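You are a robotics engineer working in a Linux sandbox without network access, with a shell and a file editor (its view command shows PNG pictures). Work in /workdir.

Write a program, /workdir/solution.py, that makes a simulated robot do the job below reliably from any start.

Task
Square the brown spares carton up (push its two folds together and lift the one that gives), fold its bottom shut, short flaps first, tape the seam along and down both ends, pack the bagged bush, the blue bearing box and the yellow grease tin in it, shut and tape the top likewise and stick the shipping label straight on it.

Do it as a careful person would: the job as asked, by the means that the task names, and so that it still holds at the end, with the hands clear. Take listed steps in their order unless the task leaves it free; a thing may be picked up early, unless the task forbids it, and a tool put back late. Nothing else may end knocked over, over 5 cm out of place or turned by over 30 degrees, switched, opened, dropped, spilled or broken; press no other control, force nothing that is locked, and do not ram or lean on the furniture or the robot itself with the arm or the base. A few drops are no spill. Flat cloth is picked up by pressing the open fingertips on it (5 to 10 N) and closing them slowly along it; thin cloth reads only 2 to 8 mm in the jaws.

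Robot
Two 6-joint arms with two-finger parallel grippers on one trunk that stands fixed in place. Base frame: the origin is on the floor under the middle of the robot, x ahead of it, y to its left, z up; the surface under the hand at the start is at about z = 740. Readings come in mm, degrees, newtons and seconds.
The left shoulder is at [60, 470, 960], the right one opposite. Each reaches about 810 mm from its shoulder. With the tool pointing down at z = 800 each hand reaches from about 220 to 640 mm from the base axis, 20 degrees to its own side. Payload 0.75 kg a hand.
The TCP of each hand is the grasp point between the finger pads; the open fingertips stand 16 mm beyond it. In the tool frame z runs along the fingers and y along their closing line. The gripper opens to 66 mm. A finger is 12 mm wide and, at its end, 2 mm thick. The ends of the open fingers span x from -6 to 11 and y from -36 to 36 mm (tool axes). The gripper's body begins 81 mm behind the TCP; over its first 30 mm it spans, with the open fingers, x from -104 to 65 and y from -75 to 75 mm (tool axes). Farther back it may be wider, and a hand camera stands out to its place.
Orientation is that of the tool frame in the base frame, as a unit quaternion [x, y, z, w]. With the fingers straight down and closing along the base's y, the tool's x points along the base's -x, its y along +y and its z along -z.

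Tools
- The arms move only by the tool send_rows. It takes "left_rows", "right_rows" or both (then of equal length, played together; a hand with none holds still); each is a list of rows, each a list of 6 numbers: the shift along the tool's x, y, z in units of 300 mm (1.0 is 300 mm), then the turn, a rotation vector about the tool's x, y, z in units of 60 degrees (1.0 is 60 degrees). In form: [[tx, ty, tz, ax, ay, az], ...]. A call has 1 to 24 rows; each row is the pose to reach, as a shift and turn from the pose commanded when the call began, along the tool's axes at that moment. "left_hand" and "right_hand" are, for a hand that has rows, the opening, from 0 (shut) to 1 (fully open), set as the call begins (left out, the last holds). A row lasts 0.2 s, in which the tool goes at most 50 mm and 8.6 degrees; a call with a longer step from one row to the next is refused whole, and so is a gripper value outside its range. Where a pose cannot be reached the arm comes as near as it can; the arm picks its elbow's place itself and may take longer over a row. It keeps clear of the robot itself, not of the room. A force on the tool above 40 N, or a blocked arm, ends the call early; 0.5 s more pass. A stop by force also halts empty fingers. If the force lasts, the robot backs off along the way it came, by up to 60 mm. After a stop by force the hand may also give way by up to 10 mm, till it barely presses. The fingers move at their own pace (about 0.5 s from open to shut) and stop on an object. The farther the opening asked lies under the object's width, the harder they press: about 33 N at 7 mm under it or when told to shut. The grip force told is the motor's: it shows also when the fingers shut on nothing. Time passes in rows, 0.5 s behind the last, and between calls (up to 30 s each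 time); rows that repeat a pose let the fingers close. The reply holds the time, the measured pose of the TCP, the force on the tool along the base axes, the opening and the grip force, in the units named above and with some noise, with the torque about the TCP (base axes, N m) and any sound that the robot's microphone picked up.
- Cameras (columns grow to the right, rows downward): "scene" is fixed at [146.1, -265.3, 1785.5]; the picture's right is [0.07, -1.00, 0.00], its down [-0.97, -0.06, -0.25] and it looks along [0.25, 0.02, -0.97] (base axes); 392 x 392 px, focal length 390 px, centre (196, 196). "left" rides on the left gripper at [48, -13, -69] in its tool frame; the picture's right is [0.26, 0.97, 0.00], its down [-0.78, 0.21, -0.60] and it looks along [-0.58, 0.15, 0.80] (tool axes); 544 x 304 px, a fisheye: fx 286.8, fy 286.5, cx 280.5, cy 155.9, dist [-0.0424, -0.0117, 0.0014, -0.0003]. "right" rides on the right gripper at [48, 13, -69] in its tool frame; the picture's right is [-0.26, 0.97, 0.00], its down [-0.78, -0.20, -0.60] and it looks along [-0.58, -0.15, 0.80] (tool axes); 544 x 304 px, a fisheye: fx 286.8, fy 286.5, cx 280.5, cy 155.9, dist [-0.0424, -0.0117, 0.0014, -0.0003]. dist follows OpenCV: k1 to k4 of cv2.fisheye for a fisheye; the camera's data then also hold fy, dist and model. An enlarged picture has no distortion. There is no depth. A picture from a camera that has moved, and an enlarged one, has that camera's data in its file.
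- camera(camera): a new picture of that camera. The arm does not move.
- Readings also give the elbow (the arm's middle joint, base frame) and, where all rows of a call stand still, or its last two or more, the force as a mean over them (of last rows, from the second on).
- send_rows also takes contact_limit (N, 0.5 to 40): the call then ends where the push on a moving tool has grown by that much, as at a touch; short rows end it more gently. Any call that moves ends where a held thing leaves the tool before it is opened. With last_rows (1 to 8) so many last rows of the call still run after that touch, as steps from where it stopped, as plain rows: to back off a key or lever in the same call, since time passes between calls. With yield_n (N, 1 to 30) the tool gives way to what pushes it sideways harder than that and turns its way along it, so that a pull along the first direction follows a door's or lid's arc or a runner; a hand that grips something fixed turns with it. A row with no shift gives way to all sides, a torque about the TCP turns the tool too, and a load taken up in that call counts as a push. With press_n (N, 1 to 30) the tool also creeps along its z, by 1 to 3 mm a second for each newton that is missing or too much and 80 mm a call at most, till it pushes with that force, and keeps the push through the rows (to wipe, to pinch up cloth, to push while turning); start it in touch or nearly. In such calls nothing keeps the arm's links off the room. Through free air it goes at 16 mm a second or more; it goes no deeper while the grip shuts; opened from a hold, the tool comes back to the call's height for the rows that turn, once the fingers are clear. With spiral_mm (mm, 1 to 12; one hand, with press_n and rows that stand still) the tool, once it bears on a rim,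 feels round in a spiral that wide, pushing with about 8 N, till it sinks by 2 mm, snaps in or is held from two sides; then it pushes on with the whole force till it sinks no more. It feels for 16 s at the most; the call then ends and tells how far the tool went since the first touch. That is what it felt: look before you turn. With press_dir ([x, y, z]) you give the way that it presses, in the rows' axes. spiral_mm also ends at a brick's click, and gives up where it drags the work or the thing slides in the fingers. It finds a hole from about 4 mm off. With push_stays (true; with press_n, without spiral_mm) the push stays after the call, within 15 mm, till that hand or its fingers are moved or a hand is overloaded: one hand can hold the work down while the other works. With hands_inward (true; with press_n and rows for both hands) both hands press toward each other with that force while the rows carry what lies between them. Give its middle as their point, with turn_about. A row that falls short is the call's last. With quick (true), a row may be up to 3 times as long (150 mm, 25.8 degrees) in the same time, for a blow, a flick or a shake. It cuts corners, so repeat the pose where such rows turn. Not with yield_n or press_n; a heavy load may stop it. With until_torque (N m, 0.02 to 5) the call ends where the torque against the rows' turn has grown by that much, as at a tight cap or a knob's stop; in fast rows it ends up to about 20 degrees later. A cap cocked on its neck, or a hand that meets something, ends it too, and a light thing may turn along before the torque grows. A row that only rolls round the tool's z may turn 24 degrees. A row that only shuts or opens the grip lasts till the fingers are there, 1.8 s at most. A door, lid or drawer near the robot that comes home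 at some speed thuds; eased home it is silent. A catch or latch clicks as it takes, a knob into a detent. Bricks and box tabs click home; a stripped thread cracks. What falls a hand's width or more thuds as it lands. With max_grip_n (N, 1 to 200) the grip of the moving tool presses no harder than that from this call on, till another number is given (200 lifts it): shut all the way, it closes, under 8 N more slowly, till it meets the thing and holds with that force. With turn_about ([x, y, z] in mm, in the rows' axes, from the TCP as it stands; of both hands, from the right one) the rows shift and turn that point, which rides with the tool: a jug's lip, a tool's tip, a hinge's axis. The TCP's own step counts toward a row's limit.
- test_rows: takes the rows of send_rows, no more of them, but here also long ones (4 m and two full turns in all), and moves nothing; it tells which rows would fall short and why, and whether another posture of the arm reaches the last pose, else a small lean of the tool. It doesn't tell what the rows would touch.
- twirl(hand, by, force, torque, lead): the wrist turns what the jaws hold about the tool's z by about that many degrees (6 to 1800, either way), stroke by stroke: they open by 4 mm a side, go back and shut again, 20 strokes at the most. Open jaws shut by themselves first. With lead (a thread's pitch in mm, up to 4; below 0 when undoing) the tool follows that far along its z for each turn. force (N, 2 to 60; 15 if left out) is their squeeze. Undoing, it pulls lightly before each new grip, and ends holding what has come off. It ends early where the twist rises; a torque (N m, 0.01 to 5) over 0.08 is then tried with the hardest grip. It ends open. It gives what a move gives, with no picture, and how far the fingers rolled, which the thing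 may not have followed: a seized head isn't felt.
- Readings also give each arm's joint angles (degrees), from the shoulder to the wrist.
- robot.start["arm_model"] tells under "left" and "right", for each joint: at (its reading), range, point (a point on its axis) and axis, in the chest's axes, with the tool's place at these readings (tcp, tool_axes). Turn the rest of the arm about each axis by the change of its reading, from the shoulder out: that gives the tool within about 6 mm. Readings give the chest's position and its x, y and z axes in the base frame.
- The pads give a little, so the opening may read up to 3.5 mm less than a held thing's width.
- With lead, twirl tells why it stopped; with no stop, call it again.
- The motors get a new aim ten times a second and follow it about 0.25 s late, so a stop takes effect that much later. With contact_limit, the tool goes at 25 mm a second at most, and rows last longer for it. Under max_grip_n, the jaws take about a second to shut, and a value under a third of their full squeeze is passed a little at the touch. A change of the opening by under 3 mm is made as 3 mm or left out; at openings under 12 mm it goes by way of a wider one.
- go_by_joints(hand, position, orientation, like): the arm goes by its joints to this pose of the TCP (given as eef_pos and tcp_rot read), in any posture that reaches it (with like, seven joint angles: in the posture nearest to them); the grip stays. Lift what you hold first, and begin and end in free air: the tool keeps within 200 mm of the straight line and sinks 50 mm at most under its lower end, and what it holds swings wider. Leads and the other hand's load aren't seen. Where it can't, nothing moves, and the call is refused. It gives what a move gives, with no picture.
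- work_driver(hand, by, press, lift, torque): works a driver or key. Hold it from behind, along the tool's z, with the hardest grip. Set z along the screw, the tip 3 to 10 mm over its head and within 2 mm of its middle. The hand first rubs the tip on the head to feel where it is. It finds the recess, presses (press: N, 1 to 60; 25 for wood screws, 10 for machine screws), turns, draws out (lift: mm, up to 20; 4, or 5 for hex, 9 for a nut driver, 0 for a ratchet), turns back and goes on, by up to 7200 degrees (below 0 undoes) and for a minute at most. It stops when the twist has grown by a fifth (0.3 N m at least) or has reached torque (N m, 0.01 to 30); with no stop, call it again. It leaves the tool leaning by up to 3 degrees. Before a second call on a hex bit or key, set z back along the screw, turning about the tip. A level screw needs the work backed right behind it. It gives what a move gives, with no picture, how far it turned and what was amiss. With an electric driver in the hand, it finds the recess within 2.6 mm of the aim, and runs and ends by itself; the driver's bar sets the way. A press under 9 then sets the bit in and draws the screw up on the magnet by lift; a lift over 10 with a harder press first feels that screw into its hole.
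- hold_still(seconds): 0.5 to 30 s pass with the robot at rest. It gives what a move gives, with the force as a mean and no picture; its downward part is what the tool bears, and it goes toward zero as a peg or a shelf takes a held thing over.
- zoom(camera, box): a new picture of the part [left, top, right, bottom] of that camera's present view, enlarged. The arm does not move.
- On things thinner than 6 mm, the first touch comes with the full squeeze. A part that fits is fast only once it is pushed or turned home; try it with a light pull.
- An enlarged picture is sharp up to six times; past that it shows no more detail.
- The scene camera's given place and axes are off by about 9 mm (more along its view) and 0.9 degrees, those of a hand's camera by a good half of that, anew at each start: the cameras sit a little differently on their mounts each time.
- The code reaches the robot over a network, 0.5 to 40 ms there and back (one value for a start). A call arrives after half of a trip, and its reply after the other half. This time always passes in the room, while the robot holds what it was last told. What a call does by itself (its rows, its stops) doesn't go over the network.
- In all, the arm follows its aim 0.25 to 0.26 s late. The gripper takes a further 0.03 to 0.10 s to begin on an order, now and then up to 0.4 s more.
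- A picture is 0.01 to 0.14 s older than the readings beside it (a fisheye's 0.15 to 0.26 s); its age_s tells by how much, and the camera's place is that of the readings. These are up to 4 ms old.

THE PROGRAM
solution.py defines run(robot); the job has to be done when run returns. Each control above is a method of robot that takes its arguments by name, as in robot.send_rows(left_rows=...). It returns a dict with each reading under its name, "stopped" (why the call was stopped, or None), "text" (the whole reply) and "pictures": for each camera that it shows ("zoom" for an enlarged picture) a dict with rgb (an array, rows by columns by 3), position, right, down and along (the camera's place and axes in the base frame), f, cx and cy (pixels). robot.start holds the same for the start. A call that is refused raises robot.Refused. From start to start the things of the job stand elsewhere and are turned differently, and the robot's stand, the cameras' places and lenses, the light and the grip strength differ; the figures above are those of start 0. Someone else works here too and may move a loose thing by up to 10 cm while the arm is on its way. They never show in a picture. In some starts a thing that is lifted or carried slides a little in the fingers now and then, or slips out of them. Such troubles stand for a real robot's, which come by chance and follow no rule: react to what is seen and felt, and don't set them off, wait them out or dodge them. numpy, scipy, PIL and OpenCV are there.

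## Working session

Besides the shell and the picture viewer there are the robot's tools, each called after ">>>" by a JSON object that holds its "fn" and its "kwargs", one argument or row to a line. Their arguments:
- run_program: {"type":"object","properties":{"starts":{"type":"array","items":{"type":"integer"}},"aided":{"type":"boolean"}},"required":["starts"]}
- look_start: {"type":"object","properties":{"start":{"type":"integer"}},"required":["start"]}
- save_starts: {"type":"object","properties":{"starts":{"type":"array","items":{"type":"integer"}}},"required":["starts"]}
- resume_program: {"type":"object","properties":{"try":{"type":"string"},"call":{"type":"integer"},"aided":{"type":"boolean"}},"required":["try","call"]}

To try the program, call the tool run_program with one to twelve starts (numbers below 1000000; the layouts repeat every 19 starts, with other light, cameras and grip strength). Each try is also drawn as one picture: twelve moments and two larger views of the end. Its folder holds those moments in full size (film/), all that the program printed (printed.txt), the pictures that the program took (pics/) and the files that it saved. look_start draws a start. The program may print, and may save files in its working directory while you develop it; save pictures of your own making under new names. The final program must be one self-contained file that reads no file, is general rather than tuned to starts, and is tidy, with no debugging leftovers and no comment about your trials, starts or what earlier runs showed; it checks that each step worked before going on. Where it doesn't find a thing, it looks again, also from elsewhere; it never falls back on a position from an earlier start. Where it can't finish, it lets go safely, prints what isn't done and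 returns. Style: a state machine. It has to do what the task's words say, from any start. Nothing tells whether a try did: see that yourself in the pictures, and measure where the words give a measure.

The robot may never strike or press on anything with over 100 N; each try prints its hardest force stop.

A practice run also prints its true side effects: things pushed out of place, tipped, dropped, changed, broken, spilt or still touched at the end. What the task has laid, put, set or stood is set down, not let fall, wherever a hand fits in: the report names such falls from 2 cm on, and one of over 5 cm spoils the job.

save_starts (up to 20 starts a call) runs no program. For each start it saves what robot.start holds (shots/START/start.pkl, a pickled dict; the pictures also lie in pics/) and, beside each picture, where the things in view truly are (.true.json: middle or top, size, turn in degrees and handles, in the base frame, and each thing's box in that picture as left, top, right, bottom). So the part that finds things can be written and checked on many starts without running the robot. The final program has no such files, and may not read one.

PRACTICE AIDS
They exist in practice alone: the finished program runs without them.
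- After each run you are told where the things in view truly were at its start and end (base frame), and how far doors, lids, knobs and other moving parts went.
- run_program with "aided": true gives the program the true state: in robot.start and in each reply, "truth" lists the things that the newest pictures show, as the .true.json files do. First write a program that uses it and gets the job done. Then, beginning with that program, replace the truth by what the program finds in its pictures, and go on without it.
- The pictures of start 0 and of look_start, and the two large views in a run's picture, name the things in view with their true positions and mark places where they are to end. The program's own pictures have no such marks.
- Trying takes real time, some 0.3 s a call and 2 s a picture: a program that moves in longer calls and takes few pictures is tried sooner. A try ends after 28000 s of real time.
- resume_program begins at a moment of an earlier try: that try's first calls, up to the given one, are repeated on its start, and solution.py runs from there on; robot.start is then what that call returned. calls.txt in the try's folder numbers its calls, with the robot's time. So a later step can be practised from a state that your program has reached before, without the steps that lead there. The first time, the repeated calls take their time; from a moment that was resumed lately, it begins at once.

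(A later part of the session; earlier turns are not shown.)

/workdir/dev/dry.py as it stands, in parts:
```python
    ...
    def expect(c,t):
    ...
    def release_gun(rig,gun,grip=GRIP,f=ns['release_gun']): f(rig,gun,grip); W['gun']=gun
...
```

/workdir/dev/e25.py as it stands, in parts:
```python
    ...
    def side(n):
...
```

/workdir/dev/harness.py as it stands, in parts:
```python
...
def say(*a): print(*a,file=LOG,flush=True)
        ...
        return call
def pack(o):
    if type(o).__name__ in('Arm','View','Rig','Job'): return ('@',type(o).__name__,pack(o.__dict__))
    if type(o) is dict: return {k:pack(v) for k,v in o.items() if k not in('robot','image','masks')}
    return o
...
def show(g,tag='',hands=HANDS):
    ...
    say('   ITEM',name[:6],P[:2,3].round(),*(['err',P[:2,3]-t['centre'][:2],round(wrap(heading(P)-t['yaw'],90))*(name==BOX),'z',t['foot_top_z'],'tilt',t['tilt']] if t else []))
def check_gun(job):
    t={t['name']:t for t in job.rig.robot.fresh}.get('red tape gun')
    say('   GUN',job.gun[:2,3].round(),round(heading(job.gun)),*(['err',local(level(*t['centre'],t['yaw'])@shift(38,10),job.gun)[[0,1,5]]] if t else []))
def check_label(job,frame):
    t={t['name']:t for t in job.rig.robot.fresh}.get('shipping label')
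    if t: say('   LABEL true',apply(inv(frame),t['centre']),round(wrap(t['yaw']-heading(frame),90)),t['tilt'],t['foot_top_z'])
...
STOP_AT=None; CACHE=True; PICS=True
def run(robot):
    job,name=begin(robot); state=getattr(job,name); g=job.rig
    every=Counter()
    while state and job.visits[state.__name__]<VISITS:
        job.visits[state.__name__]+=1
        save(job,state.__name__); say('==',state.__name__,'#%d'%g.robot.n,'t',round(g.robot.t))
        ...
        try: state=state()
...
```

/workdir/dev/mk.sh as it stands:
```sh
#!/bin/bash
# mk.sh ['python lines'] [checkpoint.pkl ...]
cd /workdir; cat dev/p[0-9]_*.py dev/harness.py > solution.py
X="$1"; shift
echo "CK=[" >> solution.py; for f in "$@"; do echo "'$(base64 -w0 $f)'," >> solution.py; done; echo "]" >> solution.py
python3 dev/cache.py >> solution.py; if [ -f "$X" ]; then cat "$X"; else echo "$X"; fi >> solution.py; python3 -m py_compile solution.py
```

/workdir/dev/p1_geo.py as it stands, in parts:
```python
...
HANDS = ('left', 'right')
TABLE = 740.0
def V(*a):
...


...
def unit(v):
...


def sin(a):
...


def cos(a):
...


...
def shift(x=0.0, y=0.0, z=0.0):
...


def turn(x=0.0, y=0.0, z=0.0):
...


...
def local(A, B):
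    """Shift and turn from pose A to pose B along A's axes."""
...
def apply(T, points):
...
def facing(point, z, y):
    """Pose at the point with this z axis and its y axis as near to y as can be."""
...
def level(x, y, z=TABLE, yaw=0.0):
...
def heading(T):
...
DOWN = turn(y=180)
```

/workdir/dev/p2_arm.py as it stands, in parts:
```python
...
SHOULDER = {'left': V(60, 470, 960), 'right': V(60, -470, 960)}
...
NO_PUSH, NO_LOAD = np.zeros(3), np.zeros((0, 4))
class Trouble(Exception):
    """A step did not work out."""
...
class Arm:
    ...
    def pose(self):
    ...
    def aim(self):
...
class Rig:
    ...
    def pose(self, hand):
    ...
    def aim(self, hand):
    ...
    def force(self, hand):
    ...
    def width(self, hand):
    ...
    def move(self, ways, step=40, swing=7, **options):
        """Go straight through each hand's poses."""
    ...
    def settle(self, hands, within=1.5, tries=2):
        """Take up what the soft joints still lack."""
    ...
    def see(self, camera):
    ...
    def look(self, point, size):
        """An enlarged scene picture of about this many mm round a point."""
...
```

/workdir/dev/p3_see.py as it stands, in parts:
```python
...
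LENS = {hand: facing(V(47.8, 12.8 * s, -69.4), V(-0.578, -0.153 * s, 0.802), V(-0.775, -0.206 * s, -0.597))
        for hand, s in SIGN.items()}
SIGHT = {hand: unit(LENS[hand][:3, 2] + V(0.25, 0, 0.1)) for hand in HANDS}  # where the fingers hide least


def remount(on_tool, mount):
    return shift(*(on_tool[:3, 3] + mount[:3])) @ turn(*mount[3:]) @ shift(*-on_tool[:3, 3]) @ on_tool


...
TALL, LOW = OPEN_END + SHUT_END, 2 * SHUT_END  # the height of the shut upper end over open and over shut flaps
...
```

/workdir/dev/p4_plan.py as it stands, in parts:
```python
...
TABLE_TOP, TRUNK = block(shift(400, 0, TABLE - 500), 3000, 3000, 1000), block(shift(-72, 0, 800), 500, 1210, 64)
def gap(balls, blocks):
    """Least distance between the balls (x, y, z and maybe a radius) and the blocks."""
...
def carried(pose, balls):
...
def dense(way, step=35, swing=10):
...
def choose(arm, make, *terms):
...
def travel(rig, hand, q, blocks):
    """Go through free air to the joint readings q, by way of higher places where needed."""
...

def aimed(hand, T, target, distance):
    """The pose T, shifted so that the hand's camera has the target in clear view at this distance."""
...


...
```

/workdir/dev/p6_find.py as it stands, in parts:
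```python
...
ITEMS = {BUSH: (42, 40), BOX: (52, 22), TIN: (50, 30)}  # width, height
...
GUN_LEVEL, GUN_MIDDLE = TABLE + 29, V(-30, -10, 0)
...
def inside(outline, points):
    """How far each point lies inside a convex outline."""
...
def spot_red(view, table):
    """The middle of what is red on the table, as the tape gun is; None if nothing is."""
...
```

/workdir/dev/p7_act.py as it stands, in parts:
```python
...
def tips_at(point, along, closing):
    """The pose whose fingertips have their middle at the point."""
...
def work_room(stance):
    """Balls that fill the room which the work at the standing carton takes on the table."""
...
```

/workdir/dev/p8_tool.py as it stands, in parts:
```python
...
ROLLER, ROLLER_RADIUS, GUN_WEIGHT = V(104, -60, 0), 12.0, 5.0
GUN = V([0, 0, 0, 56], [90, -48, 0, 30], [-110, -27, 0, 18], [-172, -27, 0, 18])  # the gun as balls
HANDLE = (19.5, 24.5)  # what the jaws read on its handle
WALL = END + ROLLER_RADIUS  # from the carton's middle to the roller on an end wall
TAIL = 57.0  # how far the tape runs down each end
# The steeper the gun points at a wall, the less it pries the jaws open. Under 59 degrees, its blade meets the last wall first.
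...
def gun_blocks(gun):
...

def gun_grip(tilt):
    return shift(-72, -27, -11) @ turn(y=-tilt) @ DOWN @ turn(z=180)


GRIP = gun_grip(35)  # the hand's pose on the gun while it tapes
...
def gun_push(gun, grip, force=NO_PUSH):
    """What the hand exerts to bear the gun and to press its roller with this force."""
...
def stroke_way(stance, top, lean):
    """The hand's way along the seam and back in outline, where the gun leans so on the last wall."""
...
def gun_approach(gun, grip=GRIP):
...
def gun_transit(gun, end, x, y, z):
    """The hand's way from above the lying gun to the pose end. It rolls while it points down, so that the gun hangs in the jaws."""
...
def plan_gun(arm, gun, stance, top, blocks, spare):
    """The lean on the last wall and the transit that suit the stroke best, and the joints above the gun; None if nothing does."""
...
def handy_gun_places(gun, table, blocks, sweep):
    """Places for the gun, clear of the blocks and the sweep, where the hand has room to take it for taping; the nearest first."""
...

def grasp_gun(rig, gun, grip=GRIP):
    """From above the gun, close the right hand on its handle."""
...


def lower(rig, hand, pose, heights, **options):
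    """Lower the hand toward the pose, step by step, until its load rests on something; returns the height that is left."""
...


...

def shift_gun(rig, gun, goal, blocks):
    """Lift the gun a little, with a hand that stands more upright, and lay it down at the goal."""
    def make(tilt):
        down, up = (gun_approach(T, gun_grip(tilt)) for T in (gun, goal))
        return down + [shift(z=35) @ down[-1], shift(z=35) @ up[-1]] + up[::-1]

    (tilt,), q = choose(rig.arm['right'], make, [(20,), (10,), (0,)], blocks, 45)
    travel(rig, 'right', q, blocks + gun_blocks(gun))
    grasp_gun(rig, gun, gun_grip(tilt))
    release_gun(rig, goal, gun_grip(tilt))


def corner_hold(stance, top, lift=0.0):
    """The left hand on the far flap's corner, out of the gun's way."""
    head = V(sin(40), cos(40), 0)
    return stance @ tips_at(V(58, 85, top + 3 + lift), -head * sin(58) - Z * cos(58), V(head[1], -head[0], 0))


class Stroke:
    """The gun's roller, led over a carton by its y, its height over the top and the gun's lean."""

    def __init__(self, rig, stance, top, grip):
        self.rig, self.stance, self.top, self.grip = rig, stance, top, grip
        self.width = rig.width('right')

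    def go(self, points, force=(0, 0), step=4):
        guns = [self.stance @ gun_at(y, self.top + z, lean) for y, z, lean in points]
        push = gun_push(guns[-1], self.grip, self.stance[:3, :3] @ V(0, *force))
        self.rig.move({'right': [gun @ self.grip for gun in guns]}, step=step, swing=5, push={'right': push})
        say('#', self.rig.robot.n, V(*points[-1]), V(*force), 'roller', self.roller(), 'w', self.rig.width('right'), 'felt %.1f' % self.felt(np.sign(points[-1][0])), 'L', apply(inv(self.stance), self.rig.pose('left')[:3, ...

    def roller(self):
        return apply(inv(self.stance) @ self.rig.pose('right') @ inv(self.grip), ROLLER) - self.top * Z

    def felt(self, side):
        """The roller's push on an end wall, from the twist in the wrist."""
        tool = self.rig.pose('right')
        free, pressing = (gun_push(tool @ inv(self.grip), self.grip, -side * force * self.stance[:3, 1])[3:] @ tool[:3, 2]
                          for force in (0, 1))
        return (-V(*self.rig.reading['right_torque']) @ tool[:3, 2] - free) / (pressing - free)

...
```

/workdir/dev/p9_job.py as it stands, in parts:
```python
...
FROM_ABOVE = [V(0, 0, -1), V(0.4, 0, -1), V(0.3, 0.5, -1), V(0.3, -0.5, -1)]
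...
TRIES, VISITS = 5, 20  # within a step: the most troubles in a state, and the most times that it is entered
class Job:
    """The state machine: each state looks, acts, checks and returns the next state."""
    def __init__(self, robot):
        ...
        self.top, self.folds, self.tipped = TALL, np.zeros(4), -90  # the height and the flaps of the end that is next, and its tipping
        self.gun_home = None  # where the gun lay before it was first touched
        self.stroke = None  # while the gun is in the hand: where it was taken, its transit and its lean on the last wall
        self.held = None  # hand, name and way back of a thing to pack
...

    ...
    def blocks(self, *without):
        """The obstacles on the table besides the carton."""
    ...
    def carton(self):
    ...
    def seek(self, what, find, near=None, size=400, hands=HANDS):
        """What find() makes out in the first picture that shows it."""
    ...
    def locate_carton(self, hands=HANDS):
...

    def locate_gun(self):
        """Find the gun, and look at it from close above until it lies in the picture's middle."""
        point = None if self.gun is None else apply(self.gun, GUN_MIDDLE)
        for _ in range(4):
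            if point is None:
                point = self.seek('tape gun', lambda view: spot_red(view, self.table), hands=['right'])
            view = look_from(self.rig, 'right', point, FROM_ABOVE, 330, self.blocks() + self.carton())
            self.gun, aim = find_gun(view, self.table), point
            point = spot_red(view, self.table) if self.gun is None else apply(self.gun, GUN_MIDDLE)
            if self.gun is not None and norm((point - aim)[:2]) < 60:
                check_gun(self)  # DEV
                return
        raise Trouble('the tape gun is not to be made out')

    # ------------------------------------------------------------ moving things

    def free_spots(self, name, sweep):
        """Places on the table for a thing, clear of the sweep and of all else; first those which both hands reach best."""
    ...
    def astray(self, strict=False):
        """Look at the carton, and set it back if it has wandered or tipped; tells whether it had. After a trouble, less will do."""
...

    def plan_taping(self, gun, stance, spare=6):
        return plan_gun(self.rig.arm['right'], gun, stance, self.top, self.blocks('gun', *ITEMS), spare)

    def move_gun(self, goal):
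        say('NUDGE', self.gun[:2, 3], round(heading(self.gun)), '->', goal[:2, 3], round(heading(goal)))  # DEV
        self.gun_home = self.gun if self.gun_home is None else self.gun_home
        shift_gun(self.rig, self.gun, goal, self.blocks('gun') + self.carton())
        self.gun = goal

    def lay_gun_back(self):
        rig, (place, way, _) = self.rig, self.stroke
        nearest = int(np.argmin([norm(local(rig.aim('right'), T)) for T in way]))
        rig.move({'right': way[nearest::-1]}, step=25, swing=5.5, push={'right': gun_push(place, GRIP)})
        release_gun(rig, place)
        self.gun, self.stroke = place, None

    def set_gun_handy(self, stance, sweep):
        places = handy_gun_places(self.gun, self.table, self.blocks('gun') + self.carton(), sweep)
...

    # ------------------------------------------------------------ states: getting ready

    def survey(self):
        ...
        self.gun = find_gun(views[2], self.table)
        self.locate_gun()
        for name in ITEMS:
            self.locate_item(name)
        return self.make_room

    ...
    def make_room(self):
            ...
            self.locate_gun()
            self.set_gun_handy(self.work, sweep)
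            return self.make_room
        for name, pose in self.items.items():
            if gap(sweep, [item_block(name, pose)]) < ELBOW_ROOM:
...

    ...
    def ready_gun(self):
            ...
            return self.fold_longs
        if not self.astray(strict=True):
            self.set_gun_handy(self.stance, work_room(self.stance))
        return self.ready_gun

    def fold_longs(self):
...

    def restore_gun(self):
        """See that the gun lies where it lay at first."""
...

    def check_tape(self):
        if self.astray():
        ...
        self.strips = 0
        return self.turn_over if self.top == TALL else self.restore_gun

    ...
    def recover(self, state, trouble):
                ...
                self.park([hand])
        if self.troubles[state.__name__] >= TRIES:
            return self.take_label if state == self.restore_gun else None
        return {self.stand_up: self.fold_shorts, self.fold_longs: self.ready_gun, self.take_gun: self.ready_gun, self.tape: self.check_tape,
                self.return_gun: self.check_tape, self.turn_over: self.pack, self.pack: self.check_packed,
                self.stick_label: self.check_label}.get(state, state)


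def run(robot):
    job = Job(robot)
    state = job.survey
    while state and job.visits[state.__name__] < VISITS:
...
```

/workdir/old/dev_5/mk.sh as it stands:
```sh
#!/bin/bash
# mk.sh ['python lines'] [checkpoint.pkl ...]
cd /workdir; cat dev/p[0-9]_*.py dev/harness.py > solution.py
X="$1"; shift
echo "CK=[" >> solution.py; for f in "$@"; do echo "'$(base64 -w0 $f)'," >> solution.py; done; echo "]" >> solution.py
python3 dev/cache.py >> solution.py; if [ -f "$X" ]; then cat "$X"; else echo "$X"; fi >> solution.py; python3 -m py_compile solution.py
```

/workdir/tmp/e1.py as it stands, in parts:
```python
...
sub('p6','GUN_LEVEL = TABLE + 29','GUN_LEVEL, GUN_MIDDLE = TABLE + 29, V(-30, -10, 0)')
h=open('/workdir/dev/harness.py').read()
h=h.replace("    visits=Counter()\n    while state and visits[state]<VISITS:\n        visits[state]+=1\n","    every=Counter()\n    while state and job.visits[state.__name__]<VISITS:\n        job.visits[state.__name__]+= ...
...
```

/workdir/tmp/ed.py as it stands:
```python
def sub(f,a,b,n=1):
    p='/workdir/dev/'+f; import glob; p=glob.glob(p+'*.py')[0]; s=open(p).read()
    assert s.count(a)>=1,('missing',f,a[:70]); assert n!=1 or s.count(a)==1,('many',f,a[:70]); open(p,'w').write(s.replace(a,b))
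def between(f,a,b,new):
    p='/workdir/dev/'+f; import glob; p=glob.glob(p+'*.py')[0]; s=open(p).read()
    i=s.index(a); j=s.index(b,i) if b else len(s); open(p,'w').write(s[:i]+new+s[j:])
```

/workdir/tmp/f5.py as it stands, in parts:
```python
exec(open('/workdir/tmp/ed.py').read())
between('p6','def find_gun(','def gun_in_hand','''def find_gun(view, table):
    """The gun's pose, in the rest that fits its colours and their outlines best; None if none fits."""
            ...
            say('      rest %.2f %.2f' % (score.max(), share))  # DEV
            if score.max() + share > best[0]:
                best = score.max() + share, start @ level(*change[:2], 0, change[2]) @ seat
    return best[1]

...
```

```bash
cd /workdir && cat > tmp/f6.py <<'E'
exec(open('/workdir/tmp/ed.py').read())
sub('p6','''            if score.max() + share > best[0]:
                best = score.max() + share, start @ level(*change[:2], 0, change[2]) @ seat
''','''            merit = score.max() + share + 0.1 * lies_flat(rest)
            if merit > best[0]:
                best = merit, start @ level(*change[:2], 0, change[2]) @ seat
''')
sub('p6','''def find_gun(view, table):''','''def lies_flat(gun):
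    return gun[2, 2] > 0.9


def find_gun(view, table):''')
sub('p3','''

def remount(''','''WIDE_SIGHT = {hand: unit(LENS[hand][:3, 2] + V(0.12, 0, 0.05)) for hand in HANDS}  # with more of the picture all round


def remount(''')
sub('p3','''# where the fingers hide least
WIDE''','''# where the fingers hide least
WIDE''')
between('p4','def aimed(',None,'''def aimed(hand, T, target, distance, sight=SIGHT):
    """The pose T, shifted so that the hand's camera has the target in clear view at this distance."""
    return shift(*target - apply(T, LENS[hand][:3, 3] + sight[hand] * distance)) @ T


def look_from(rig, hand, target, directions, distance, blocks, sight=SIGHT):
    """A picture of the target from the hand's camera, along one of the directions."""
    def make(roll, *direction):
        tool = facing((0, 0, 0), direction, V(cos(roll), sin(roll), 0)) @ inv(facing((0, 0, 0), sight[hand], Y))
        return [aimed(hand, tool, target, distance, sight)]

    _, q = choose(rig.arm[hand], make, [(roll, *d) for roll in range(0, 360, 30) for d in directions], blocks)
    travel(rig, hand, q, blocks)
    rig.grip({hand: 66}, 2)
    return rig.see(hand)
''')
sub('p8','''def gun_grip(tilt):
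    return shift(-72, -27, -11) @ turn(y=-tilt) @ DOWN @ turn(z=180)
''','''def gun_grip(tilt, flip=180):
    return shift(-72, -27, -11) @ turn(y=-tilt) @ DOWN @ turn(z=flip)
''')
between('p8','def grasp_gun(','def lower(','''def close_on_handle(rig, way):
    """From above the gun, close the right hand on its handle."""
    rig.move({'right': way[1]}, grip={'right': 45})
    rig.settle(['right'])
    rig.move({'right': way[2]}, step=10, push={'right': -2 * Z})
    show(rig, 'at', ['right'])  # DEV
    rig.grip({'right': 0}, 6)
    expect(HANDLE[0] < rig.width('right') < HANDLE[1], "the jaws missed the tape gun's handle")


def grasp_gun(rig, gun, grip=GRIP):
    close_on_handle(rig, gun_approach(gun, grip))
    rig.arm['right'].load = carried(inv(grip), GUN)
    rig.move({'right': shift(z=30) @ gun @ grip}, step=8, push={'right': gun_push(gun, grip)})


''')
between('p8','def shift_gun(','def corner_hold','''def shift_gun(rig, gun, goal, blocks):
    """Lift the flat gun a little, with a hand that stands more upright, and lay it down at the goal; it turns early or late."""
    def places(late):
        spot, facing_as = (goal, gun) if late else (gun, goal)
        return [shift(z=35) @ T for T in (gun, level(*apply(spot, GUN_MIDDLE), heading(facing_as)) @ shift(*-GUN_MIDDLE), goal)]

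    def make(tilt, flip, late):
        grip = gun_grip(tilt, flip)
        return gun_approach(gun, grip) + [T @ grip for T in places(late)] + gun_approach(goal, grip)[::-1]

    crowded = [np.mean([max(0, 20 - gap(carried(T, GUN), [TRUNK, *blocks])) for T in dense(places(late))]) for late in (0, 1)]
    (tilt, flip, late), q = choose(rig.arm['right'], make, itertools.product((20, 10, 0), (180, 0), (0, 1)), blocks, 45,
                                   lambda tilt, flip, late: 10 * crowded[late] + 10 * (flip == 0))
    grip = gun_grip(tilt, flip)
    travel(rig, 'right', q, blocks + gun_blocks(gun))
    grasp_gun(rig, gun, grip)
    for T in places(late)[1:]:
        rig.move({'right': T @ grip}, step=25, swing=5, push={'right': gun_push(T, grip)})
    release_gun(rig, goal, grip)


def tip_gun(rig, gun, table, blocks):
    """Push the gun that stands on its edge over with the fingertips: onto its plate, unless there is no room on that side."""
    outward = unit((gun[:3, 3] - SHOULDER['right']) * V(1, 1, 0))

    def make(side, lean, roll):
        return [tips_at(gun[:3, 3] * V(1, 1, 0) + side * ahead * gun[:3, 2] + (TABLE + height) * Z, outward * sin(lean) - Z * cos(lean),
                        V(cos(roll), sin(roll), 0)) for ahead, height in ((-55, 190), (-55, 85), (40, 85), (40, 190))]

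    def dislike(side, lean, roll):
        fallen = carried(shift(*70 * side * gun[:3, 2]) @ gun, GUN)
        return 40 * (side > 0) + lean + 5 * max(0, -min(gap(fallen, blocks), inside(table, fallen[0]) - 30))

    option, q = choose(rig.arm['right'], make, itertools.product((-1, 1), (0, 20, 40), range(0, 360, 45)), blocks + gun_blocks(gun)[1:2], 0, dislike)
    travel(rig, 'right', q, blocks + gun_blocks(gun))
    for T, step in zip(make(*option), (40, 20, 8, 25)):
        rig.move({'right': T}, step=step, grip={'right': 0})


def swing_gun(rig, gun, goal, blocks):
    """Lift the gun that lies on its back by its handle's end till it hangs, and lay it down the other way; it swivels in the jaws."""
    def hand(gun, ahead, height, tilt, flip):
        return level(*apply(gun, HANDLE_END)[:2], TABLE + height, heading(gun)) @ shift(ahead) @ turn(y=-tilt) @ DOWN @ turn(z=flip)

    def make(tilt, flip, back):
        taking = gun_approach(hand(gun, 0, 19, tilt, flip), np.eye(4))
        lifting = [hand(gun, *point, flip) for point in ((40, 110, tilt), (130, 250, 20), (150, 330, 25), (150, 330, 0))]
        laying = [hand(goal, HANGING * (1 - cos(a)) + back, HANGING * sin(a) + 29 * cos(a), 30, flip + 180) for a in range(90, -1, -15)]
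        turning = [hand(goal, HANGING + back, 330, lean, flip + 180) for lean in (0, 30)]
        return taking + lifting + turning + laying + gun_approach(laying[-1], np.eye(4))[1::-1]

    option, q = choose(rig.arm['right'], make, itertools.product((25, 0, -20), (180, 0), (0, 50, -50)), blocks, 45, lambda *option: abs(option[2]))
    way = make(*option)
    travel(rig, 'right', q, blocks + gun_blocks(gun))
    close_on_handle(rig, way)
    for i in range(3, 9): rig.move({'right': way[i]}, step=20, swing=5, push={'right': GUN_WEIGHT * Z}); swung(rig)  # DEV
    for i in range(9, len(way) - 2): rig.move({'right': way[i]}, step=12, push={'right': NO_PUSH}); swung(rig)  # DEV
    rig.move({'right': [rig.aim('right')] * 3 + way[-2:]}, step=20, grip={'right': 45})


''')
sub('p8','''HANDLE = (19.5, 24.5)  # what the jaws read on its handle
''','''HANDLE = (19.5, 24.5)  # what the jaws read on its handle
HANDLE_END, HANGING = V(-155, -27, 0), 275.0  # where it is taken to hang in the jaws, and how far it hangs down from there
''')
# the job
between('p9','    def locate_gun(self):','    # ------------------------------------------------------------ moving things','''    def locate_gun(self):
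        """Find the gun, and look at it from close above until it lies in the picture's middle; twice if it seems to have fallen."""
        point, last = None if self.gun is None else apply(self.gun, GUN_MIDDLE), None
        for attempt in range(5):
            if point is None:
                point = self.seek('tape gun', lambda view: spot_red(view, self.table), hands=['right'])
            view = look_from(self.rig, 'right', point, FROM_ABOVE[attempt % 3:], 350, self.blocks() + self.carton(), WIDE_SIGHT)
            self.gun, aim = find_gun(view, self.table), point
            point = spot_red(view, self.table) if self.gun is None else apply(self.gun, GUN_MIDDLE)
            if self.gun is not None:
                if norm((point - aim)[:2]) < 60 and (lies_flat(self.gun) or last is not None and abs(last[2, 2] - self.gun[2, 2]) < 0.5):
                    check_gun(self)  # DEV
                    return
                last = self.gun
        raise Trouble('the tape gun is not to be made out')

''')
between('p9','    def plan_taping(','    def lay_gun_back','''    def plan_taping(self, gun, stance, spare=6):
        return lies_flat(gun) and plan_gun(self.rig.arm['right'], gun, stance, self.top, self.blocks('gun', *ITEMS), spare)

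    def move_gun(self, goal):
        """Bring the gun to the goal, or a step nearer to lying flat there."""
        say('NUDGE', self.gun[:2, 3], round(heading(self.gun)), self.gun[2, :3], '->', goal[:2, 3], round(heading(goal)))  # DEV
        blocks, self.gun_goal = self.blocks('gun') + self.carton(), goal
        if abs(self.gun[2, 2]) < 0.5:
            tip_gun(self.rig, self.gun, self.table, blocks)
        else:
            (shift_gun if lies_flat(self.gun) else swing_gun)(self.rig, self.gun, goal, blocks)
            self.gun = goal

''')
sub('p9','''        self.gun, self.stroke = place, None
''','''        self.gun, self.gun_goal, self.stroke = place, None, None
''')
between('p9','    def set_gun_handy(','    # ------------------------------------------------------------ states: getting ready','''    def set_gun_handy(self, stance, sweep, then):
        places = handy_gun_places(self.gun, self.table, self.blocks('gun') + self.carton(), sweep)
        goal = next((T for T in places[:6] if self.plan_taping(T, stance)), None)
        expect(goal is not None, 'there is no way to lead the tape gun over the carton')
        self.move_gun(goal)
        return self.lay_gun(goal, then)

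    def lay_gun(self, goal, then):
        self.gun_goal, self.then = goal, then
        return self.place_gun

''')
sub('p9','''            self.set_gun_handy(self.work, sweep)
            return self.make_room
''','''            return self.set_gun_handy(self.work, sweep, self.make_room)
''')
sub('p9','''        if not self.astray(strict=True):
            self.set_gun_handy(self.stance, work_room(self.stance))
        return self.ready_gun
''','''        return self.ready_gun if self.astray(strict=True) else self.set_gun_handy(self.stance, work_room(self.stance), self.ready_gun)
''')
sub('p9','''        self.gun_home = self.gun if self.gun_home is None else self.gun_home
        way = gun_transit(self.gun, stroke_way(self.stance, self.top, lean)[0], *via)
''','''        way, self.gun_goal = gun_transit(self.gun, stroke_way(self.stance, self.top, lean)[0], *via), self.gun
''')
sub('p9','''        self.locate_gun()
        for name in ITEMS:
''','''        self.locate_gun()
        self.gun_home = self.gun
        for name in ITEMS:
''')
between('p9','    def restore_gun(self):','    def check_tape','''    def place_gun(self):
        """See that the gun lies flat at its goal, wherever it lies or has fallen; then go on."""
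        if self.stance is not None:
            self.locate_carton()
        self.locate_gun()
        off = local(self.gun_goal, self.gun)
        if norm(off[:2]) > 25 or norm(off[3:]) > 12:
            self.move_gun(self.gun_goal)
            return self.place_gun
        self.gun_goal = None
        return self.then

''')
sub('p9','''self.turn_over if self.top == TALL else self.restore_gun''','''self.turn_over if self.top == TALL else self.lay_gun(self.gun_home, self.take_label)''')
sub('p9','''        self.gun_home = None  # where the gun lay before it was first touched
''','''        self.gun_home, self.gun_goal, self.then = None, None, None  # where the gun lay at first, where it is due, and what follows that
''')
between('p9','        if self.troubles[state.__name__] >= TRIES:','def run(robot)','''        if self.troubles[state.__name__] >= TRIES:
            self.gun_goal = None
            return self.then if state == self.place_gun else None
        then = {self.stand_up: self.fold_shorts, self.fold_longs: self.ready_gun, self.take_gun: self.ready_gun, self.tape: self.check_tape,
                self.return_gun: self.check_tape, self.turn_over: self.pack, self.pack: self.check_packed,
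                self.stick_label: self.check_label}.get(state, state)
        return then if self.gun_goal is None or state == self.place_gun else self.lay_gun(self.gun_goal, then)


''')
s=open('/workdir/dev/harness.py').read()
s=s.replace('''def check_label(job,frame):''','''def swung(g):
    if not PICS: return
    P=g.pose('right'); g.look(P[:3,3]-100*Z,500); t={t['name']:t for t in g.robot.fresh}.get('red tape gun')
    if t: d=V(*t['centre'])-t['handles'][0]; say('   SWUNG tcp',P[:3,3].round(),'err',(P-g.aim('right'))[:3,3],'tilt',t['tilt'],'yaw',t['yaw'],'handle-tcp',round(norm(t['handles'][0]-P[:3,3])),'z',t['foot_top_z'],'w',g.width('right'),'F',g.force('right'))
def check_label(job,frame):''')
s=s.replace('''def check_gun(job):
    t={t['name']:t for t in job.rig.robot.fresh}.get('red tape gun')
''','''def check_gun(job):
    t={t['name']:t for t in job.rig.robot.fresh}.get('red tape gun')
    if t and not lies_flat(job.gun): return say('   GUN fallen',job.gun[:2,3].round(),round(heading(job.gun)),job.gun[2,:3],'true tilt',t['tilt'],'handle err',apply(job.gun,V(-131.4,-27,0))-t['handles'][0])
''')
s=s.replace('''def pack(o):
''','''def pack(o):
    if type(o).__name__=='method': return ('@m',o.__name__)
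''').replace('''        if old:
''','''        if isinstance(job.then,tuple): job.then=getattr(job,job.then[1])
        if old:
''')
open('/workdir/dev/harness.py','w').write(s)
E
python3 tmp/f6.py && grep -n "^def pack" -A3 dev/harness.py | head -5; cat > tmp/x4.py <<'E'
def inspect(job):
    job.work=level(355,-185,TABLE,29); job.then=None
    return job.lay_gun(job.gun_home,None)
Job.inspect=inspect
E
ls runs/081_start0/ck_* runs/081_start3/ck_* runs/081_start5/ck_*; dev/mk.sh tmp/x4.py runs/081_start*/ck_*_inspect.pkl
```

```text
20:def pack(o):
21-    if type(o).__name__=='method': return ('@m',o.__name__)
22-    if type(o).__name__ in('Arm','View','Rig','Job'): return ('@',type(o).__name__,pack(o.__dict__))
23-    if type(o) is dict: return {k:pack(v) for k,v in o.items() if k not in('robot','image','masks')}
runs/081_start0/ck_000_survey.pkl
runs/081_start0/ck_013_drop.pkl
runs/081_start0/ck_024_inspect.pkl
runs/081_start3/ck_000_survey.pkl
runs/081_start3/ck_013_drop.pkl
runs/081_start3/ck_023_inspect.pkl
runs/081_start5/ck_000_survey.pkl
runs/081_start5/ck_013_drop.pkl
runs/081_start5/ck_023_inspect.pkl
```

```bash
cd /workdir && ls && ls dev && wc -l dev/p*.py && ls runs | tail -30 && ls runs/081_start*/ck_*_inspect.pkl; cat tmp/x4.py
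```

```text
__pycache__
dev
old
pics
runs
shots
solution.py
start0
tmp
base.py
cache.py
dry.py
drypatch.py
e1.py
e10.py
e11.py
e12.py
e13.py
e14.py
e15.py
e16.py
e17.py
e18.py
e19.py
e2.py
e20.py
e21.py
e22.py
e23.py
e24.py
e25.py
e26.py
e3.py
e4.py
e5.py
e6.py
e7.py
e8.py
e9.py
first.py
harness.py
lay.py
layouts.pkl
layouts.py
lg.sh
lib.py
mk.sh
mont.py
old
p1_geo.py
p2_arm.py
p3_see.py
p4_plan.py
p5_cal.py
p6_find.py
p7_act.py
p8_tool.py
p9_job.py
rep.sh
stscan.py
t1.py
t10.py
t11.py
t2.py
t3.py
t4.py
t5.py
t6.py
t7.py
t8.py
t9.py
vis.py
    94 dev/p1_geo.py
   270 dev/p2_arm.py
   215 dev/p3_see.py
   177 dev/p4_plan.py
   127 dev/p5_cal.py
   227 dev/p6_find.py
   468 dev/p7_act.py
   405 dev/p8_tool.py
   590 dev/p9_job.py
  2573 total
073_start12
073_start15
073_start16
073_start17
073_start2
073_start4
073_start6
073_start8
073_start9
074_start8
075_start20
075_start21
075_start22
075_start29
075_start30
075_start31
075_start32
075_start34
075_start36
075_start37
076_start36
080_start37
081_start0
081_start1
081_start10
081_start13
081_start17
081_start3
081_start5
081_start7
runs/081_start0/ck_024_inspect.pkl
runs/081_start1/ck_031_inspect.pkl
runs/081_start10/ck_028_inspect.pkl
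runs/081_start13/ck_022_inspect.pkl
runs/081_start17/ck_022_inspect.pkl
runs/081_start3/ck_023_inspect.pkl
runs/081_start5/ck_023_inspect.pkl
runs/081_start7/ck_025_inspect.pkl
def inspect(job):
    job.work=level(355,-185,TABLE,29); job.then=None
    return job.lay_gun(job.gun_home,None)
Job.inspect=inspect
```

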